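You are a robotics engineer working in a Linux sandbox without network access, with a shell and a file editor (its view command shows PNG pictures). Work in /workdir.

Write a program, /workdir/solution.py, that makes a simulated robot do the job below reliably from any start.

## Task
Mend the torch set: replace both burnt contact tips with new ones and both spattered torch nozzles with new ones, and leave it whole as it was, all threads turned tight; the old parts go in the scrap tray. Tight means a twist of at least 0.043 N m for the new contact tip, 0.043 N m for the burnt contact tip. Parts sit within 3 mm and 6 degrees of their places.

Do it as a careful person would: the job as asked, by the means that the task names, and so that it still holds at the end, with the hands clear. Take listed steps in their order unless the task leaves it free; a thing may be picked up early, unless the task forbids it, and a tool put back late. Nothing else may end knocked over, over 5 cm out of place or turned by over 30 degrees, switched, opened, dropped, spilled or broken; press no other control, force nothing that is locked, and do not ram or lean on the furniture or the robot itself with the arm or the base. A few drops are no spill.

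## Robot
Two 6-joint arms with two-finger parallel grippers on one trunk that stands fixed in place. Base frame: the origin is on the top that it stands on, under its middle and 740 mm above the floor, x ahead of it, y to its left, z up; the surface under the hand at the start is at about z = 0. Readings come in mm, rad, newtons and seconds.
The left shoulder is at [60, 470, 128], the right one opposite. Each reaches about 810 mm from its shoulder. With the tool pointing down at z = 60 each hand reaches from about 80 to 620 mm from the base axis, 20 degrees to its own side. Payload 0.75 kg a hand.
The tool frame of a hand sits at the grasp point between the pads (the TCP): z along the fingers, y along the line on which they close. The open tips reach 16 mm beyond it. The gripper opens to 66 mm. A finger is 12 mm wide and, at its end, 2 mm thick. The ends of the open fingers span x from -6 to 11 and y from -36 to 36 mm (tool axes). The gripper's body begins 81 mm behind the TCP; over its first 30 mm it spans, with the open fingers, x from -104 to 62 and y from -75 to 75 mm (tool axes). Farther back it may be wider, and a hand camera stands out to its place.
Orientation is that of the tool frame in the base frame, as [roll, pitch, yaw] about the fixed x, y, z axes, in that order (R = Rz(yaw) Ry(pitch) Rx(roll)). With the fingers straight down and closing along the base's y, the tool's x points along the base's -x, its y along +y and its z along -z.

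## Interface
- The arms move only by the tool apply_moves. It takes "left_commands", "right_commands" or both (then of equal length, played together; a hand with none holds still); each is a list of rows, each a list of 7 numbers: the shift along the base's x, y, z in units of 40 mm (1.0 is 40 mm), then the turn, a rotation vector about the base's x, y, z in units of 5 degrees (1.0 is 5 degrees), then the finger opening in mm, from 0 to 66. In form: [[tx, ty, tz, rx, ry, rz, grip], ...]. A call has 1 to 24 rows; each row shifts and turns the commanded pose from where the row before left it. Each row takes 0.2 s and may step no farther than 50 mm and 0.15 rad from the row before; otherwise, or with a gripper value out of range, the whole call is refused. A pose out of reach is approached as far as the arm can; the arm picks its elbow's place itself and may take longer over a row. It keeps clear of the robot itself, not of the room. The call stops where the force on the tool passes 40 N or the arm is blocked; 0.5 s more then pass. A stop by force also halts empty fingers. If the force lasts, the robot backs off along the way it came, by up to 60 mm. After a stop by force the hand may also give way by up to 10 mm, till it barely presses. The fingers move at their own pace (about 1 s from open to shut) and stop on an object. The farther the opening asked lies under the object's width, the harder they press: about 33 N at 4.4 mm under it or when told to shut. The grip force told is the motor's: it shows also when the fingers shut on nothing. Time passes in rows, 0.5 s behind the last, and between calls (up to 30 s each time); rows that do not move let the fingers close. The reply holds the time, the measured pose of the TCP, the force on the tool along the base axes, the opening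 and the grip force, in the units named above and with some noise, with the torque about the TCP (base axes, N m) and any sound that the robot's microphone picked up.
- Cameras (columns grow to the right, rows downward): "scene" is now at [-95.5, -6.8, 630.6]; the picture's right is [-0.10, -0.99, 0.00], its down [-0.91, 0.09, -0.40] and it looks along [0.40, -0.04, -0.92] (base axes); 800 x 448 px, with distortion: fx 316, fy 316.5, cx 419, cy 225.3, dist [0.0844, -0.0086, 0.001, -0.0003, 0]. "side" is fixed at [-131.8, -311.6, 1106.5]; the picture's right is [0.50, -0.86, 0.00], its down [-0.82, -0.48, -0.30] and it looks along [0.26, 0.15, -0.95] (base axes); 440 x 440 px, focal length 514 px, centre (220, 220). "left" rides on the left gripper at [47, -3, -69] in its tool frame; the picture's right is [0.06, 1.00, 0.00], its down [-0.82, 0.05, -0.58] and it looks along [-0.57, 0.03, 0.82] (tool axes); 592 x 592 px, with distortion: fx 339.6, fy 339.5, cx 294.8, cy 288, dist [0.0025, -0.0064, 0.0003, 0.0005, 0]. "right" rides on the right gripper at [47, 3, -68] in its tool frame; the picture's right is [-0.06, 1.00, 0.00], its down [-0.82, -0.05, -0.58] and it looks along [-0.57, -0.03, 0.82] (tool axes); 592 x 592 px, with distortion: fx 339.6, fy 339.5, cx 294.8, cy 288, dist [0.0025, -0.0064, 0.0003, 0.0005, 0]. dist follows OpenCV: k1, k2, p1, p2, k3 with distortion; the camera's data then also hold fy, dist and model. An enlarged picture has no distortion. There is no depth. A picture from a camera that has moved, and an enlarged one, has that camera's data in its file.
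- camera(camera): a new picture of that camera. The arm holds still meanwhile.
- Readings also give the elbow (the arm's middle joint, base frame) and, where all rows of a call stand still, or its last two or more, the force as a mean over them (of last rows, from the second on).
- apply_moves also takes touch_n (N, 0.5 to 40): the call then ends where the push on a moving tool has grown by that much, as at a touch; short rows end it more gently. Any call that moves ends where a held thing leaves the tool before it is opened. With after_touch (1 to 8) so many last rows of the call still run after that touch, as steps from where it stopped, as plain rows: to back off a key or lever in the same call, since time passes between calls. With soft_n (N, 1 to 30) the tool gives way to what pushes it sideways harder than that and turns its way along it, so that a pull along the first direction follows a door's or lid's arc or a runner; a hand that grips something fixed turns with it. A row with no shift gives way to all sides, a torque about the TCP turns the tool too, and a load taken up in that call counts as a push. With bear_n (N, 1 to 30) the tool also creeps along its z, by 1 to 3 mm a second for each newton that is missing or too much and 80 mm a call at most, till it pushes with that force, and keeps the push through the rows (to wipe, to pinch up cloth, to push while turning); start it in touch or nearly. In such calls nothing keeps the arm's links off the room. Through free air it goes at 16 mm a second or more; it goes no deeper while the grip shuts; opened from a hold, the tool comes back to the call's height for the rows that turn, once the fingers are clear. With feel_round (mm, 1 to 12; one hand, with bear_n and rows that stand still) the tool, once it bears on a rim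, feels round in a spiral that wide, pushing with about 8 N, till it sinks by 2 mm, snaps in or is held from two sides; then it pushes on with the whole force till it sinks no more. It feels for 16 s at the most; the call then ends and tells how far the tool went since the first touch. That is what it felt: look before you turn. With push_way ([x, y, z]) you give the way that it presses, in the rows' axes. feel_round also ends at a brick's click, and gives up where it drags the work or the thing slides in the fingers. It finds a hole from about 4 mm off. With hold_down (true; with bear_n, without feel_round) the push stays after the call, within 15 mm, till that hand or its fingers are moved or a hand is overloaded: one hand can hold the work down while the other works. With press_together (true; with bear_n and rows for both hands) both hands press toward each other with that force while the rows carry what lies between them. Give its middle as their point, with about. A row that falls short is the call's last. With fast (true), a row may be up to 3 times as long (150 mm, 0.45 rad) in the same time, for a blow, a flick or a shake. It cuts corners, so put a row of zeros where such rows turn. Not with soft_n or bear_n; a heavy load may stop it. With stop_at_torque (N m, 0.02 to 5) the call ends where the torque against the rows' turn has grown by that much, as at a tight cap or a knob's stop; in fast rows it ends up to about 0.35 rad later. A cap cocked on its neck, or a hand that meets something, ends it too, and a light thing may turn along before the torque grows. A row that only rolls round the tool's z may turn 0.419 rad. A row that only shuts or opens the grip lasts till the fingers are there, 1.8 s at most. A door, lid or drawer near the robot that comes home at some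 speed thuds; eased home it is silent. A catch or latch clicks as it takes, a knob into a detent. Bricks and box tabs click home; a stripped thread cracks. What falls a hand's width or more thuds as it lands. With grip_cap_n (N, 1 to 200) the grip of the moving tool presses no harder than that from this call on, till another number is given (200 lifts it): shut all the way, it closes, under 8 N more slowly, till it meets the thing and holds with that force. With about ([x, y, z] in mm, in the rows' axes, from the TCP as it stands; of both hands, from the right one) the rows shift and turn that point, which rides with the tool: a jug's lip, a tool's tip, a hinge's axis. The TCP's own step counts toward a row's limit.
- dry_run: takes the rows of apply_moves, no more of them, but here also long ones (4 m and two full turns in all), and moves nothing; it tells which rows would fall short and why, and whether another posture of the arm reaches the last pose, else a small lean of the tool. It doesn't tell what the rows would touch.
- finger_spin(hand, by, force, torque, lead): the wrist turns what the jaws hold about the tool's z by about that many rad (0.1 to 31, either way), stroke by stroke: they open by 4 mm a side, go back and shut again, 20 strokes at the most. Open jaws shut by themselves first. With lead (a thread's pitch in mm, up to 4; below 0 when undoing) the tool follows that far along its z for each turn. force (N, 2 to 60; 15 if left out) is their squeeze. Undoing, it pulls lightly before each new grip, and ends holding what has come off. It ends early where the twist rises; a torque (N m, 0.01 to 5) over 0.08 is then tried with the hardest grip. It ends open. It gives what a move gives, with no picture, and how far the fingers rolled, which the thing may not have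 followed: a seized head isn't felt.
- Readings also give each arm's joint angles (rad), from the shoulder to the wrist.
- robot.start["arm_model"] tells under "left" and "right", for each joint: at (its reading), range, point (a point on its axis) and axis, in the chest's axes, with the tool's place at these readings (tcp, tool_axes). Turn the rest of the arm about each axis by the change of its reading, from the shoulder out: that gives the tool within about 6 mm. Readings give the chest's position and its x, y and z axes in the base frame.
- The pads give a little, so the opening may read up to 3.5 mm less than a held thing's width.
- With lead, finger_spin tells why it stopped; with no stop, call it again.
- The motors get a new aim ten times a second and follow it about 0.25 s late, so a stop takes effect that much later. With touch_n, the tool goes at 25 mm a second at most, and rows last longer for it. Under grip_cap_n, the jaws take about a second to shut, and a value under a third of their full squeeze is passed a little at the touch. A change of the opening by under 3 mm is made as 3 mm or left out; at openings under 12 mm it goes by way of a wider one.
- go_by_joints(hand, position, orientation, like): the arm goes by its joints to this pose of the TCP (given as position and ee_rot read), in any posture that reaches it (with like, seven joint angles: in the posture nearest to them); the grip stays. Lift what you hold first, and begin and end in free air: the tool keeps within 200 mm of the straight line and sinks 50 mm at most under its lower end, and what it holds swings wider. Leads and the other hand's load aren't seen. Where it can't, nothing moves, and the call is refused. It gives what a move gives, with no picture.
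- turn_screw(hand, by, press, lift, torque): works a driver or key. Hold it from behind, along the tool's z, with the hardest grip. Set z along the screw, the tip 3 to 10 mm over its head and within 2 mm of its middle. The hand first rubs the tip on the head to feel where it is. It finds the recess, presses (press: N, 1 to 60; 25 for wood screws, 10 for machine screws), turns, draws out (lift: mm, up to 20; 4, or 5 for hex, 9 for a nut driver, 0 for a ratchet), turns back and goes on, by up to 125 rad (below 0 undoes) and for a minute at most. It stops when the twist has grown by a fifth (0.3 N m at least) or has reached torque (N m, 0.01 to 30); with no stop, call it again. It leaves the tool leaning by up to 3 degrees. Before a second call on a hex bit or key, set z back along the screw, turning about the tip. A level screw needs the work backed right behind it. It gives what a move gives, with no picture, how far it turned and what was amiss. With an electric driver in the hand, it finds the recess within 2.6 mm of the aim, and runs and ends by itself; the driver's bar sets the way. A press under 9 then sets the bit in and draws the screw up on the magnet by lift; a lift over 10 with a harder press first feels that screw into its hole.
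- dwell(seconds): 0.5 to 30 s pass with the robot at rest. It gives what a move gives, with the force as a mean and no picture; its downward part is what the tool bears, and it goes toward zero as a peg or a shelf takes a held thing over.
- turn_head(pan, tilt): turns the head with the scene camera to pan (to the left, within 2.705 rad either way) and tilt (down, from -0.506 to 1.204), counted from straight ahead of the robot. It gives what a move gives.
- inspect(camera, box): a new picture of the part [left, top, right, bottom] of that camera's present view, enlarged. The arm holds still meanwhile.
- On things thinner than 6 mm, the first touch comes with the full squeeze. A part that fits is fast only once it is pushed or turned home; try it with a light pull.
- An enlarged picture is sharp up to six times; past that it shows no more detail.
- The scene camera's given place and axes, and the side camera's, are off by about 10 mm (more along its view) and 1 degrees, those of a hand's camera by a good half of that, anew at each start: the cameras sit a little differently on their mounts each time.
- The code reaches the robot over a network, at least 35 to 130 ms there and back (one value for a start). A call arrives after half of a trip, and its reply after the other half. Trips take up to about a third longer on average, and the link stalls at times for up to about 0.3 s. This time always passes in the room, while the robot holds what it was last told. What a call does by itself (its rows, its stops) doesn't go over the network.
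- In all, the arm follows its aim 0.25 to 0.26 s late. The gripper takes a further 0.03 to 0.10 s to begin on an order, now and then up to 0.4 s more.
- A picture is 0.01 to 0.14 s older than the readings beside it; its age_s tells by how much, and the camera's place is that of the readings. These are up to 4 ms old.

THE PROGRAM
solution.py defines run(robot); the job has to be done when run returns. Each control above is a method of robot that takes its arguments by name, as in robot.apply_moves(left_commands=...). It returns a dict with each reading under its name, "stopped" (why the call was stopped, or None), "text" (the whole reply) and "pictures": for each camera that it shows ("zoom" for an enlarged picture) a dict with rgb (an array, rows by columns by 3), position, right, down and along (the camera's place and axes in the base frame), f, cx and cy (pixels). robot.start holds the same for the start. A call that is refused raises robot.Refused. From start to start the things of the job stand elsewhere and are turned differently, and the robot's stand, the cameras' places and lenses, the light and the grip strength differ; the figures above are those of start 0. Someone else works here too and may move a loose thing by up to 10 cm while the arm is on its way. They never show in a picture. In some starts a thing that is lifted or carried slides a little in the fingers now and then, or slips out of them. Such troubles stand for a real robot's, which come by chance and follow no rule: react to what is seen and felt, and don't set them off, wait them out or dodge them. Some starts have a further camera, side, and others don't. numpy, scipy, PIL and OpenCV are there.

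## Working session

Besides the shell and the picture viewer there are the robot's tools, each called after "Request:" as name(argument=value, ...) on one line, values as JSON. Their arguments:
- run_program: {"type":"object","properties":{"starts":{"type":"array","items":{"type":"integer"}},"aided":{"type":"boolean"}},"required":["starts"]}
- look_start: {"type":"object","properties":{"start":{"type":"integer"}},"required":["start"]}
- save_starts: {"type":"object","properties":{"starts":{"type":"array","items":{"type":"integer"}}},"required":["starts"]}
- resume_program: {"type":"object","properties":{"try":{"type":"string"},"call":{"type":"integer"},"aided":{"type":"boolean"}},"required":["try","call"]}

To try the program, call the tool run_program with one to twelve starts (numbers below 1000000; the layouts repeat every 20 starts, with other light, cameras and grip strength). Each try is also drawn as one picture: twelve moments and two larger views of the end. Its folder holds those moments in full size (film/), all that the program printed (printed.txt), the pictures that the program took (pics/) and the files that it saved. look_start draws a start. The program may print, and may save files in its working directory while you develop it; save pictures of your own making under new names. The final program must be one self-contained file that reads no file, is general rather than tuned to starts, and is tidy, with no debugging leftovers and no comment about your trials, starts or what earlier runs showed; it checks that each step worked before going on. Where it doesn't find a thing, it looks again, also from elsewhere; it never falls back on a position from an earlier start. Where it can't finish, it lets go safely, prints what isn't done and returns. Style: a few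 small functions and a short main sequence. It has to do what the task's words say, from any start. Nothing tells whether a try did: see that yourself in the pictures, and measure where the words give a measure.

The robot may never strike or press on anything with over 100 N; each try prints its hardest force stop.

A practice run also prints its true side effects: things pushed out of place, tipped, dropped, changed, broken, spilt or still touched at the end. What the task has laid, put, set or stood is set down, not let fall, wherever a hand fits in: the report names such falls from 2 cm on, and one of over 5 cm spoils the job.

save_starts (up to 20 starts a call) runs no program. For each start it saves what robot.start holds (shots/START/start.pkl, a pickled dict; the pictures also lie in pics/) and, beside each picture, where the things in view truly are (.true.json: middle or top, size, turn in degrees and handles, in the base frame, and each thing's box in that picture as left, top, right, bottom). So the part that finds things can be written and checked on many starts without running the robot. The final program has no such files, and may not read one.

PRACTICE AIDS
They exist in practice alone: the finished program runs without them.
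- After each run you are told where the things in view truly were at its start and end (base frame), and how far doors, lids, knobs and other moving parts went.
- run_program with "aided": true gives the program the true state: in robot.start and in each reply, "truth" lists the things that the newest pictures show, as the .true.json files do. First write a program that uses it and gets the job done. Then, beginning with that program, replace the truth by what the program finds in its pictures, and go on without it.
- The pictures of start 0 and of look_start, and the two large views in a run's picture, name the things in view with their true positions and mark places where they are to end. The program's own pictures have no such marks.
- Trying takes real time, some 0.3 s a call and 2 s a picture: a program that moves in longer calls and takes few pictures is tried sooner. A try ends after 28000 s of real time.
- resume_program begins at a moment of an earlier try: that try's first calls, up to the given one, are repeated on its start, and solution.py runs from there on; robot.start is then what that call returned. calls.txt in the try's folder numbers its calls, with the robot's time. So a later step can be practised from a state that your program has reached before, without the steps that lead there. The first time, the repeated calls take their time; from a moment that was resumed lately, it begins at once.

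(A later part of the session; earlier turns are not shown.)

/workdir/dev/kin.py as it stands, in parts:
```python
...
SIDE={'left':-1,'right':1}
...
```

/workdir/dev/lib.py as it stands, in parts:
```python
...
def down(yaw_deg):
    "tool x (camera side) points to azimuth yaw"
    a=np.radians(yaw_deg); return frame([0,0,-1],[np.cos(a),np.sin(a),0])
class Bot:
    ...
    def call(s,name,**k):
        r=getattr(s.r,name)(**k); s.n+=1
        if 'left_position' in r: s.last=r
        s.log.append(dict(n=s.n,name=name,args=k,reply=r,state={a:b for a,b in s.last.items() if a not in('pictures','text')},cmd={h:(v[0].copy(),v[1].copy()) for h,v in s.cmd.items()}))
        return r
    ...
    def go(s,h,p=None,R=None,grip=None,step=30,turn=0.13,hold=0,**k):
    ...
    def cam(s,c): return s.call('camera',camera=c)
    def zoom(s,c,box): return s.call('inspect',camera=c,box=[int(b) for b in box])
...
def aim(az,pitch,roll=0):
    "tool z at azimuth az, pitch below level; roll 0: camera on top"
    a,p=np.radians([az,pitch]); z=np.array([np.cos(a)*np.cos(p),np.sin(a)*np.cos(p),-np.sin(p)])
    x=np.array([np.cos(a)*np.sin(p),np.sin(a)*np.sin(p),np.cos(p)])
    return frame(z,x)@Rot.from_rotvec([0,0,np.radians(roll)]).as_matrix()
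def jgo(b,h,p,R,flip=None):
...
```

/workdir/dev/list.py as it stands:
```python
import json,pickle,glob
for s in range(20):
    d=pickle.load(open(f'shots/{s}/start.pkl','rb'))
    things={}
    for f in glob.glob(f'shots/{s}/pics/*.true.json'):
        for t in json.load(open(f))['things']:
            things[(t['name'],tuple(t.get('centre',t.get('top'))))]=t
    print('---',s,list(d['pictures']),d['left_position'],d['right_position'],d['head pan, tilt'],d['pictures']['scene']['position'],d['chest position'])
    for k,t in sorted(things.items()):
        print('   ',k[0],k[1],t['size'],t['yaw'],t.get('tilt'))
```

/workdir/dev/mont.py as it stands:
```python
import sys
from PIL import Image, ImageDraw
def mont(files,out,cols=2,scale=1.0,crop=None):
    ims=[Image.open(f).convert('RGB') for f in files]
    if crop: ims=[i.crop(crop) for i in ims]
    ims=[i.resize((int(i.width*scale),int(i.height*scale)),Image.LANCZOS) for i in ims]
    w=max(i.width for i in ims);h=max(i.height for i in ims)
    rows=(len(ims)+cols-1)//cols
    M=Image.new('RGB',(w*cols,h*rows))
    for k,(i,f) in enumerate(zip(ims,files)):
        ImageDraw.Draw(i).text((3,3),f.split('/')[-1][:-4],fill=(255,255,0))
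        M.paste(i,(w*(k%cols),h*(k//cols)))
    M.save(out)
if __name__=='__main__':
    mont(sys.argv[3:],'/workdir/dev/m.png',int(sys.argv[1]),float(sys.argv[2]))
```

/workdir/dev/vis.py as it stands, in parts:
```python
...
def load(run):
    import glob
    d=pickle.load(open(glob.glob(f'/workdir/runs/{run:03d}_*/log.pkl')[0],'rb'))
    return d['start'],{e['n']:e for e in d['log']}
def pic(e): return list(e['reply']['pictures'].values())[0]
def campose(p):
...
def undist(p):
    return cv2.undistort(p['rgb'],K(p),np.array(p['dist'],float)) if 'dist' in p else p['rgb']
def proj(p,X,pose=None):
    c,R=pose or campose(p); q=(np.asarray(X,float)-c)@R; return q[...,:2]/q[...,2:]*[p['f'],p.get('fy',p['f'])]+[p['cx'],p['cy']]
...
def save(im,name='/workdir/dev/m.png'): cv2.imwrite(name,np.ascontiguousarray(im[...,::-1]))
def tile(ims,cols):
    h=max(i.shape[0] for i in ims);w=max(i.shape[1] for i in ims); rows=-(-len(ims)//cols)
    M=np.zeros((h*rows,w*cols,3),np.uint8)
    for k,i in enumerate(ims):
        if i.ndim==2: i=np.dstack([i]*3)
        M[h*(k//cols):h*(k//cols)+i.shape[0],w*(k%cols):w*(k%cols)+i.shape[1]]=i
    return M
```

View /workdir/start0/pics/000_scene.png

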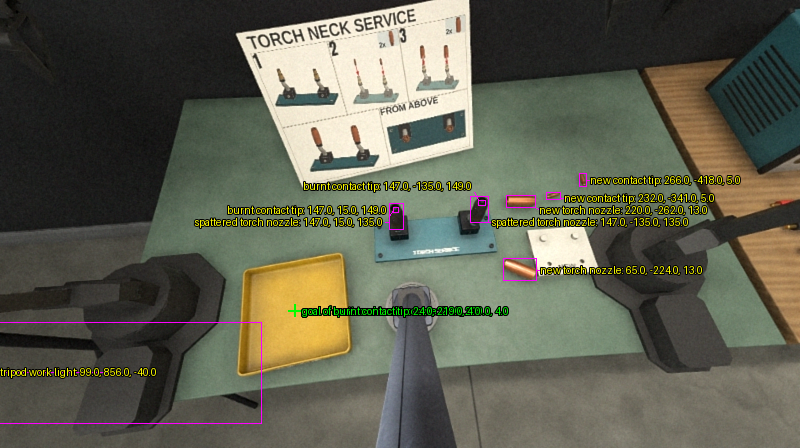

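```bash
cd /workdir; python3 dev/list.py | grep -v -E "burnt|spattered|leaflet|welder|table" | head -220
```

```text
--- 0 ['scene', 'right', 'left', 'side'] [300.3, 470.1, 325.7] [346.9, -367.4, 317.1] [-0.105, 1.161] [-95.5  -6.8 630.6] [0.0, -0.0, 128.0]
    new contact tip (232.0, -341.0, 5.0) [10.0, 10.0, 32.0] 101.0 90
    new contact tip (266.0, -418.0, 5.0) [10.0, 10.0, 32.0] -3.0 90
    new torch nozzle (65.0, -224.0, 13.0) [25.0, 25.0, 60.0] 151.0 90
    new torch nozzle (220.0, -262.0, 13.0) [25.0, 25.0, 60.0] -6.0 90
    scrap tray (24.0, 219.0, 4.0) [184.0, 184.0] -84.0 None
    tripod work light (99.0, 856.0, -40.0) [536.0, 529.0, 1412.0] 90.0 0
--- 1 ['scene', 'right', 'left', 'side'] [300.6, 470.4, 325.7] [365.2, -423.5, 316.8] [-0.269, 1.049] [-88.6 -19.7 638.4] [0.1, -0.1, 128.1]
    new contact tip (21.0, -317.0, 5.0) [10.0, 10.0, 32.0] -45.0 90
    new contact tip (133.0, -221.0, 5.0) [10.0, 10.0, 32.0] 129.0 90
    new torch nozzle (103.0, -16.0, 13.0) [25.0, 25.0, 60.0] -114.0 90
    new torch nozzle (274.0, -13.0, 12.0) [25.0, 25.0, 60.0] -23.0 90
    scrap tray (177.0, 222.0, 4.0) [184.0, 184.0] -88.0 None
    scrap tray (177.0, 222.0, 15.0) [190.0, 190.0, 30.0] -88.0 0
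    tripod work light (149.0, 856.0, -40.0) [536.0, 529.0, 1412.0] 90.0 0
--- 2 ['scene', 'right', 'left', 'side'] [299.9, 470.1, 325.7] [284.7, -355.9, 317.0] [-0.23, 1.201] [-100.3  -14.1  628.1] [0.2, -0.1, 128.1]
    new contact tip (40.0, -73.0, 5.0) [10.0, 10.0, 32.0] -140.0 90
    new contact tip (53.0, -249.0, 5.0) [10.0, 10.0, 32.0] 101.0 90
    new torch nozzle (24.0, -185.0, 13.0) [25.0, 25.0, 60.0] -173.0 90
    new torch nozzle (115.0, -84.0, 13.0) [25.0, 25.0, 60.0] -107.0 90
    scrap tray (104.0, 196.0, 4.0) [184.0, 184.0] -67.0 None
    tripod work light (149.0, 856.0, -40.0) [536.0, 529.0, 1412.0] 90.0 0
--- 3 ['scene', 'right', 'left', 'side'] [300.2, 470.0, 325.7] [300.5, -188.3, 315.8] [-0.005, 1.189] [-9.760e+01 -3.000e-01  6.288e+02] [-0.1, -0.1, 128.0]
    new contact tip (94.0, -122.0, 5.0) [10.0, 10.0, 32.0] 21.0 90
    new contact tip (293.0, -127.0, 5.0) [10.0, 10.0, 32.0] 169.0 90
    new torch nozzle (83.0, 12.0, 13.0) [25.0, 25.0, 60.0] -6.0 90
    new torch nozzle (237.0, -277.0, 13.0) [25.0, 25.0, 60.0] 10.0 90
    scrap tray (116.0, 259.0, 4.0) [184.0, 184.0] -79.0 None
    scrap tray (116.0, 259.0, 15.0) [190.0, 190.0, 30.0] -79.0 0
--- 4 ['scene', 'right', 'left', 'side'] [300.2, 470.0, 326.5] [232.1, -348.5, 371.2] [0.286, 1.201] [-101.1   17.3  628.1] [-0.0, 0.1, 127.9]
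    new contact tip (35.0, -163.0, 5.0) [10.0, 10.0, 32.0] 57.0 90
    new contact tip (231.0, -53.0, 5.0) [10.0, 10.0, 32.0] 154.0 90
    new torch nozzle (126.0, -220.0, 12.0) [25.0, 25.0, 60.0] -57.0 90
    new torch nozzle (150.0, -246.0, 12.0) [25.0, 25.0, 60.0] -85.0 90
    scrap tray (100.0, 203.0, 4.0) [184.0, 184.0] -63.0 None
    tripod work light (99.0, 856.0, -40.0) [536.0, 529.0, 1412.0] 90.0 0
--- 5 ['scene', 'right', 'left', 'side'] [300.2, 470.4, 325.8] [310.5, -391.3, 317.3] [0.442, 1.201] [-104.5   26.2  628.1] [0.0, -0.1, 128.2]
    new contact tip (21.0, -193.0, 5.0) [10.0, 10.0, 32.0] 165.0 90
    new contact tip (257.0, -277.0, 5.0) [10.0, 10.0, 32.0] 17.0 90
    new torch nozzle (59.0, -113.0, 13.0) [25.0, 25.0, 60.0] 109.0 90
    new torch nozzle (188.0, -84.0, 22.0) [25.0, 25.0, 60.0] -75.0 89
    scrap tray (146.0, 272.0, 4.0) [184.0, 184.0] -72.0 None
    scrap tray (146.0, 272.0, 15.0) [190.0, 190.0, 30.0] -72.0 0
    tripod work light (99.0, 856.0, -40.0) [536.0, 529.0, 1412.0] 90.0 0
--- 6 ['scene', 'right', 'left', 'side'] [300.8, 470.2, 326.2] [311.7, -278.6, 316.7] [0.489, 1.199] [-105.8   28.9  628.1] [0.2, -0.2, 128.2]
    new contact tip (3.0, -153.0, 5.0) [10.0, 10.0, 32.0] 142.0 90
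    new contact tip (173.0, -243.0, 5.0) [10.0, 10.0, 32.0] 24.0 90
    new torch nozzle (222.0, -142.0, 13.0) [25.0, 25.0, 60.0] 9.0 90
    new torch nozzle (241.0, -54.0, 13.0) [25.0, 25.0, 60.0] 178.0 90
    scrap tray (120.0, 234.0, 4.0) [184.0, 184.0] -80.0 None
    scrap tray (120.0, 234.0, 15.0) [190.0, 190.0, 30.0] -80.0 0
    tripod work light (99.0, 856.0, -40.0) [536.0, 529.0, 1412.0] 90.0 0
--- 7 ['scene', 'right', 'left', 'side'] [300.7, 470.5, 355.6] [287.0, -418.3, 360.2] [0.278, 1.089] [-91.9  19.3 635.4] [-0.2, 0.0, 128.0]
    new contact tip (31.0, -299.0, 5.0) [10.0, 10.0, 32.0] -2.0 90
    new contact tip (107.0, -135.0, 5.0) [10.0, 10.0, 32.0] -86.0 90
    new torch nozzle (32.0, -237.0, 13.0) [25.0, 25.0, 60.0] -161.0 90
    new torch nozzle (40.0, -166.0, 13.0) [25.0, 25.0, 60.0] 66.0 90
    scrap tray (141.0, 252.0, 4.0) [184.0, 184.0] -80.0 None
    scrap tray (141.0, 252.0, 15.0) [190.0, 190.0, 30.0] -80.0 0
    tripod work light (149.0, 906.0, -40.0) [536.0, 529.0, 1412.0] 90.0 0
--- 8 ['scene', 'right', 'left', 'side'] [300.4, 470.7, 326.0] [312.5, -391.0, 316.6] [-0.077, 1.189] [-97.8  -4.8 628.8] [0.0, -0.0, 128.0]
    new contact tip (98.0, -179.0, 5.0) [10.0, 10.0, 32.0] -86.0 90
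    new contact tip (259.0, -353.0, 5.0) [10.0, 10.0, 32.0] 22.0 90
    new torch nozzle (75.0, -234.0, 13.0) [25.0, 25.0, 60.0] 89.0 90
    new torch nozzle (253.0, -392.0, 13.0) [25.0, 25.0, 60.0] 164.0 90
    scrap tray (176.0, 237.0, 4.0) [184.0, 184.0] -60.0 None
    scrap tray (176.0, 237.0, 15.0) [190.0, 190.0, 30.0] -60.0 0
    tripod work light (149.0, 856.0, -40.0) [536.0, 529.0, 1412.0] 90.0 0
--- 9 ['scene', 'right', 'left', 'side'] [300.6, 470.0, 332.9] [312.7, -278.1, 337.3] [0.342, 1.201] [-102.1   20.6  628.1] [-0.1, -0.1, 128.0]
    new contact tip (117.0, -78.0, 5.0) [10.0, 10.0, 32.0] -180.0 90
    new contact tip (252.0, -215.0, 5.0) [10.0, 10.0, 32.0] 119.0 90
    new torch nozzle (52.0, -255.0, 13.0) [25.0, 25.0, 60.0] -124.0 90
    new torch nozzle (93.0, -136.0, 13.0) [25.0, 25.0, 60.0] -180.0 90
    scrap tray (162.0, 258.0, 4.0) [184.0, 184.0] -81.0 None
    scrap tray (162.0, 258.0, 15.0) [190.0, 190.0, 30.0] -81.0 0
--- 10 ['scene', 'right', 'left', 'side'] [265.7, 117.0, 315.8] [300.4, -470.0, 326.6] [0.506, 1.201] [-106.3   29.7  628.1] [0.1, -0.0, 128.0]
    new contact tip (277.0, -208.0, 5.0) [10.0, 10.0, 32.0] 136.0 90
    new contact tip (315.0, -75.0, 5.0) [10.0, 10.0, 32.0] -60.0 90
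    new torch nozzle (48.0, -102.0, 13.0) [25.0, 25.0, 60.0] 86.0 90
    new torch nozzle (211.0, 26.0, 23.0) [25.0, 25.0, 60.0] 88.0 90
    scrap tray (118.0, 263.0, 4.0) [184.0, 184.0] -61.0 None
    scrap tray (118.0, 263.0, 15.0) [190.0, 190.0, 30.0] -61.0 0
--- 11 ['scene', 'right', 'left', 'side'] [300.4, 469.6, 344.2] [287.7, -371.9, 348.6] [0.031, 1.082] [-88.7   2.3 635.9] [-0.0, 0.1, 127.9]
    new contact tip (69.0, -115.0, 5.0) [10.0, 10.0, 32.0] -13.0 90
    new contact tip (242.0, -313.0, 5.0) [10.0, 10.0, 32.0] -175.0 90
    new torch nozzle (24.0, -323.0, 13.0) [25.0, 25.0, 60.0] 141.0 90
    new torch nozzle (122.0, -124.0, 13.0) [25.0, 25.0, 60.0] -110.0 90
    scrap tray (234.0, 306.0, 4.0) [184.0, 184.0] -109.0 None
    scrap tray (234.0, 306.0, 15.0) [190.0, 190.0, 30.0] -109.0 0
    tripod work light (149.0, 906.0, -40.0) [536.0, 529.0, 1412.0] 90.0 0
--- 12 ['scene', 'right', 'left', 'side'] [300.6, 469.9, 336.9] [292.4, -299.4, 339.9] [0.195, 1.098] [-91.2  13.5 634.8] [0.0, 0.0, 127.8]
    new contact tip (100.0, -97.0, 5.0) [10.0, 10.0, 32.0] -87.0 90
    new contact tip (247.0, -170.0, 5.0) [10.0, 10.0, 32.0] -21.0 90
    new torch nozzle (39.0, -224.0, 13.0) [25.0, 25.0, 60.0] 15.0 90
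    new torch nozzle (190.0, -192.0, 20.0) [25.0, 25.0, 60.0] 124.0 111
    scrap tray (134.0, 229.0, 4.0) [184.0, 184.0] -64.0 None
    scrap tray (134.0, 229.0, 15.0) [190.0, 190.0, 30.0] -64.0 0
--- 13 ['scene', 'right', 'left', 'side'] [300.1, 470.1, 326.3] [256.3, -136.8, 316.2] [0.419, 1.037] [-91.5  30.4 639.3] [-0.1, 0.1, 127.9]
    new contact tip (32.0, -85.0, 5.0) [10.0, 10.0, 32.0] -130.0 90
    new contact tip (104.0, -116.0, 5.0) [10.0, 10.0, 32.0] 22.0 90
    new torch nozzle (115.0, -2.0, 13.0) [25.0, 25.0, 60.0] -163.0 90
    new torch nozzle (244.0, -253.0, 13.0) [25.0, 25.0, 60.0] 81.0 90
    scrap tray (243.0, 282.0, 4.0) [184.0, 184.0] -117.0 None
    scrap tray (243.0, 282.0, 15.0) [190.0, 190.0, 30.0] -117.0 0
--- 14 ['scene', 'right', 'left', 'side'] [300.3, 470.0, 325.6] [299.8, -421.5, 316.3] [-0.169, 1.047] [-86.9 -12.5 638.5] [-0.1, 0.0, 128.0]
    new contact tip (18.0, -235.0, 5.0) [10.0, 10.0, 32.0] -176.0 90
    new contact tip (79.0, 23.0, 5.0) [10.0, 10.0, 32.0] -30.0 90
    new torch nozzle (83.0, -317.0, 27.0) [25.0, 25.0, 60.0] 129.0 90
    new torch nozzle (183.0, -78.0, 23.0) [25.0, 25.0, 60.0] -31.0 90
    scrap tray (144.0, 269.0, 4.0) [184.0, 184.0] -70.0 None
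    scrap tray (144.0, 269.0, 15.0) [190.0, 190.0, 30.0] -70.0 0
    tripod work light (99.0, 856.0, -40.0) [536.0, 529.0, 1412.0] 90.0 0
--- 15 ['scene', 'right', 'left', 'side'] [300.4, 470.1, 326.2] [320.7, -306.7, 316.2] [-0.185, 1.11] [-92.  -12.8 634. ] [0.2, -0.1, 128.0]
    new contact tip (57.0, -305.0, 5.0) [10.0, 10.0, 32.0] -167.0 90
    new contact tip (142.0, 44.0, 5.0) [10.0, 10.0, 32.0] 131.0 90
    new torch nozzle (225.0, -194.0, 13.0) [25.0, 25.0, 60.0] 62.0 90
    new torch nozzle (248.0, -372.0, 13.0) [25.0, 25.0, 60.0] -46.0 90
    scrap tray (109.0, 251.0, 4.0) [184.0, 184.0] -97.0 None
    scrap tray (109.0, 251.0, 15.0) [190.0, 190.0, 30.0] -97.0 0
--- 16 ['scene', 'right', 'left', 'side'] [300.1, 470.6, 325.7] [292.4, -361.7, 317.1] [0.183, 1.201] [-99.7  11.2 628.1] [-0.1, -0.2, 128.0]
    new contact tip (48.0, -82.0, 5.0) [10.0, 10.0, 32.0] 136.0 90
    new contact tip (216.0, -358.0, 5.0) [10.0, 10.0, 32.0] -51.0 90
    new torch nozzle (9.0, -96.0, 13.0) [25.0, 25.0, 60.0] 101.0 90
    new torch nozzle (115.0, -136.0, 22.0) [25.0, 25.0, 60.0] 114.0 91
    scrap tray (25.0, 247.0, 4.0) [184.0, 184.0] -85.0 None
    tripod work light (99.0, 856.0, -40.0) [536.0, 529.0, 1412.0] 90.0 0
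--- 17 ['scene', 'right', 'left', 'side'] [300.4, 470.1, 325.9] [274.4, -316.1, 316.7] [-0.01, 1.154] [-9.46e+01 -6.00e-01  6.31e+02] [0.0, -0.0, 128.1]
    new contact tip (36.0, -212.0, 5.0) [10.0, 10.0, 32.0] 82.0 90
    new contact tip (66.0, -136.0, 5.0) [10.0, 10.0, 32.0] 166.0 90
    new torch nozzle (87.0, -70.0, 17.0) [25.0, 25.0, 60.0] -123.0 80
    new torch nozzle (161.0, -86.0, 23.0) [25.0, 25.0, 60.0] -73.0 90
    scrap tray (139.0, 227.0, 4.0) [184.0, 184.0] -128.0 None
    scrap tray (139.0, 227.0, 15.0) [190.0, 190.0, 30.0] -128.0 0
    tripod work light (99.0, 856.0, -40.0) [536.0, 529.0, 1412.0] 90.0 0
--- 18 ['scene', 'right', 'left', 'side'] [300.3, 470.0, 326.0] [315.4, -276.1, 316.6] [0.164, 1.201] [-99.4  10.1 628.1] [-0.1, -0.0, 128.2]
    new contact tip (58.0, -144.0, 5.0) [10.0, 10.0, 32.0] -147.0 90
    new contact tip (244.0, -226.0, 5.0) [10.0, 10.0, 32.0] 163.0 90
    new torch nozzle (178.0, -9.0, 23.0) [25.0, 25.0, 60.0] 179.0 90
    new torch nozzle (219.0, -172.0, 12.0) [25.0, 25.0, 60.0] -154.0 90
    scrap tray (118.0, 243.0, 4.0) [184.0, 184.0] -59.0 None
    scrap tray (118.0, 243.0, 15.0) [190.0, 190.0, 30.0] -59.0 0
--- 19 ['scene', 'right', 'left', 'side'] [300.4, 470.0, 326.2] [363.4, -388.4, 316.4] [-0.145, 1.201] [-99.2  -8.8 628.1] [0.1, 0.0, 128.1]
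    new contact tip (165.0, -197.0, 5.0) [10.0, 10.0, 32.0] -91.0 90
    new contact tip (206.0, -350.0, 5.0) [10.0, 10.0, 32.0] 17.0 90
    new torch nozzle (122.0, -170.0, 23.0) [25.0, 25.0, 60.0] -2.0 90
    new torch nozzle (142.0, -58.0, 23.0) [25.0, 25.0, 60.0] -50.0 90
    scrap tray (106.0, 256.0, 4.0) [184.0, 184.0] -79.0 None
    scrap tray (106.0, 256.0, 15.0) [190.0, 190.0, 30.0] -79.0 0
    tripod work light (99.0, 856.0, -40.0) [536.0, 529.0, 1412.0] 90.0 0
```

```bash
cd /workdir; python3 - <<'E'
import sys; sys.path.insert(0,'dev')
from vis import *
import pickle
ims=[]
for s in (2,5,7,12,14,16,17,18,19):
    d=pickle.load(open(f'shots/{s}/start.pkl','rb')); p=d['pictures']['scene']
    u=proj(p,[130,-110,0]).astype(int)
    im=undist(p)[max(0,u[1]-80):u[1]+90,u[0]-125:u[0]+125]
    im=cv2.resize(im,None,fx=2,fy=2,interpolation=cv2.INTER_CUBIC); cv2.putText(im,str(s),(5,20),0,0.7,(255,0,0),2); ims.append(im)
save(tile(ims,3))
E
ls runs/010_start0/pics runs/004_start0/pics runs/003_start0/pics
```

```text
runs/003_start0/pics:
000_left.json
000_left.png
000_right.json
000_right.png
000_scene.json
000_scene.png
000_side.json
000_side.png
002_right.json
002_right.png
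054_right.json
054_right.png
056_right.json
056_right.png
058_right.json
058_right.png
061_right.json
061_right.png
063_right.json
063_right.png
065_right.json
065_right.png
068_right.json
068_right.png
073_left.json
073_left.png
074_scene.json
074_scene.png
075_side.json
075_side.png

runs/004_start0/pics:
000_left.json
000_left.png
000_right.json
000_right.png
000_scene.json
000_scene.png
000_side.json
000_side.png
007_zoom.json
007_zoom.png
009_zoom.json
009_zoom.png
012_zoom.json
012_zoom.png
014_zoom.json
014_zoom.png
016_zoom.json
016_zoom.png
022_right.json
022_right.png
024_right.json
024_right.png
026_right.json
026_right.png
027_zoom.json
027_zoom.png
028_zoom.json
028_zoom.png

runs/010_start0/pics:
156_zoom.json
156_zoom.png
159_right.json
159_right.png
160_zoom.json
160_zoom.png
163_right.json
163_right.png
164_zoom.json
164_zoom.png
169_right.json
169_right.png
170_zoom.json
170_zoom.png
174_right.json
174_right.png
175_zoom.json
175_zoom.png
179_right.json
179_right.png
180_zoom.json
180_zoom.png
184_right.json
184_right.png
185_zoom.json
185_zoom.png
190_right.json
190_right.png
191_zoom.json
191_zoom.png
195_right.json
195_right.png
196_zoom.json
196_zoom.png
200_right.json
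200_right.png
201_zoom.json
201_zoom.png
203_scene.json
203_scene.png
```

View /workdir/dev/m.png

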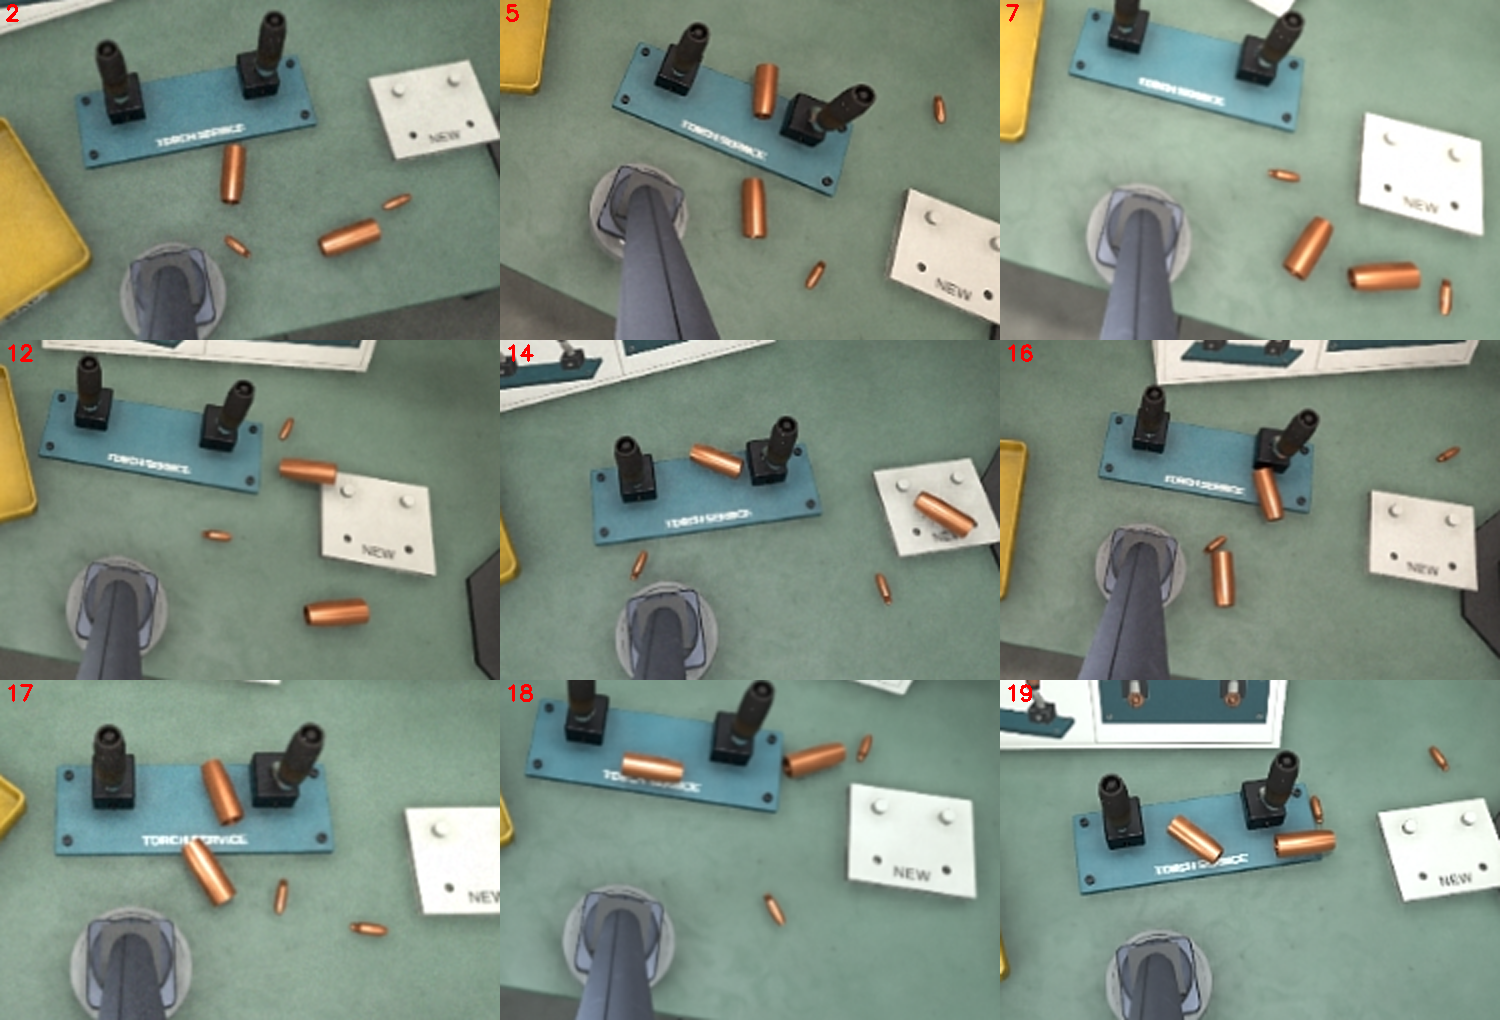

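```bash
cd /workdir; P=runs/010_start0/pics; python3 dev/mont.py 4 0.62 $P/159_right.png $P/163_right.png $P/169_right.png $P/174_right.png $P/179_right.png $P/190_right.png $P/195_right.png runs/003_start0/pics/058_right.png; cp dev/m.png dev/m1.png; P=runs/004_start0/pics; python3 dev/mont.py 3 0.6 $P/007_zoom.png $P/009_zoom.png $P/012_zoom.png $P/014_zoom.png $P/016_zoom.png $P/027_zoom.png
```

```text
(no output)
```

View /workdir/dev/m1.png

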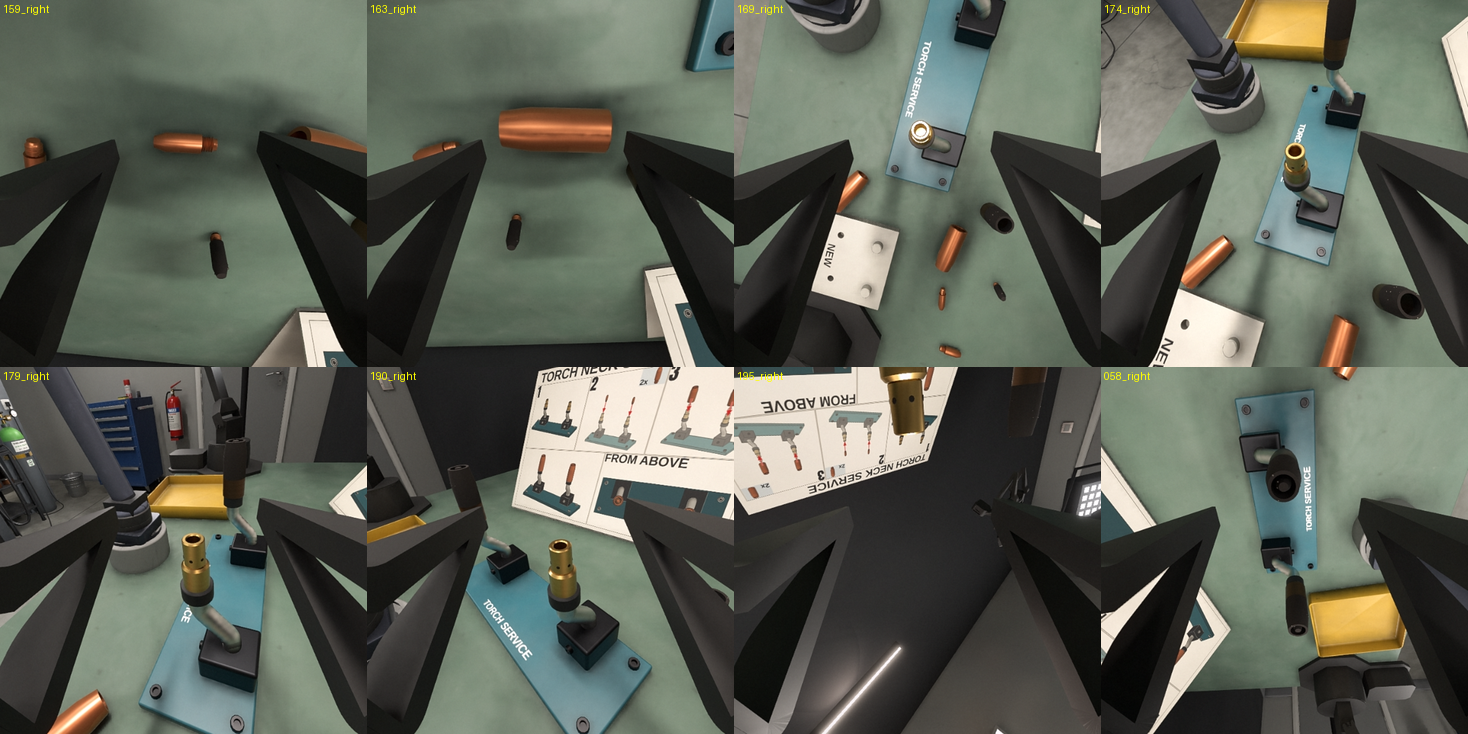

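View /workdir/dev/m.png

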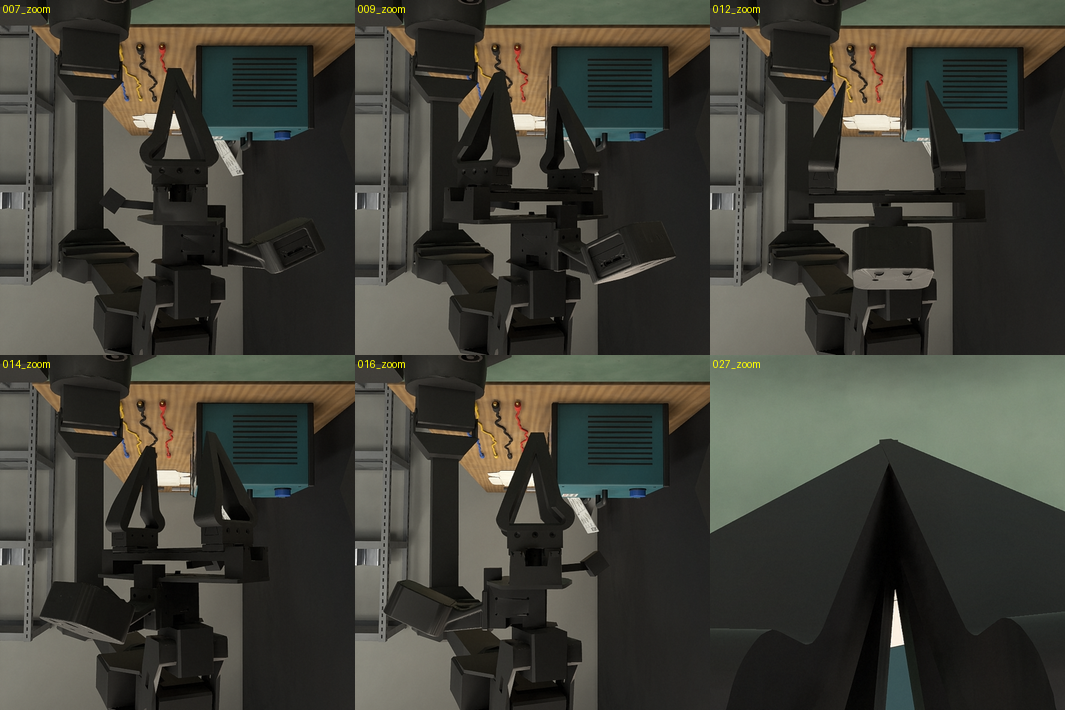

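```bash
cd /workdir; cat > solution.py <<'E'
import sys; sys.path.insert(0,'/workdir/dev')
from lib import *
def run(robot):
  b=Bot(robot)
  try:
    necks=sorted({tuple(t['centre']) for t in robot.start['truth'] if 'spattered' in t['name'] and 'centre' in t},key=lambda c:c[1])
    print(necks)
    N={'right':np.array([*necks[0][:2],0.]),'left':np.array([*necks[-1][:2],0.])}
    def park(h): jgo(b,h,[270,-480*SIDE[h],340],down(180))
    park('right'); park('left')
    b.call('turn_head',pan=0.0,tilt=1.2)
    P=b.cam('scene')['pictures']['scene']
    b.zoom('scene',[330,135,660,320])
    for h,o in (('right','left'),('left','right')):
        s=SIDE[h]
        def shot(p,R,flip=None):
            if jgo(b,h,p,R,flip): b.cam(h)
        shot([180,-280*s,170],down(-110*s))
        b.go(h,grip=24); b.cam(h); b.go(h,grip=45)
        jgo(b,h,[180,-280*s,300],down(-110*s))
        for yaw in (-150,-90,-20,60,160): shot(N[h]+[0,0,215],down(yaw*s))
        jgo(b,h,N[h]+[0,0,300],down(180))
        shot(N[o]+[0,0,250],aim(85*s,50))
        shot(N[o]+[0,0,280],aim(110*s,25))
        shot(N[h]+[0,0,280],aim(115*s,20))
        shot(N[h]+[0,-20*s,300],aim(115*s,0))
        shot(N[h]+[0,0,280],aim(55*s,20))
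        shot(N[h]+[0,0,260],aim(55*s,50))
        jgo(b,h,N[h]+[0,-50*s,320],down(180))
        park(h)
  finally: b.save()
E
```

```text
(no output)
```

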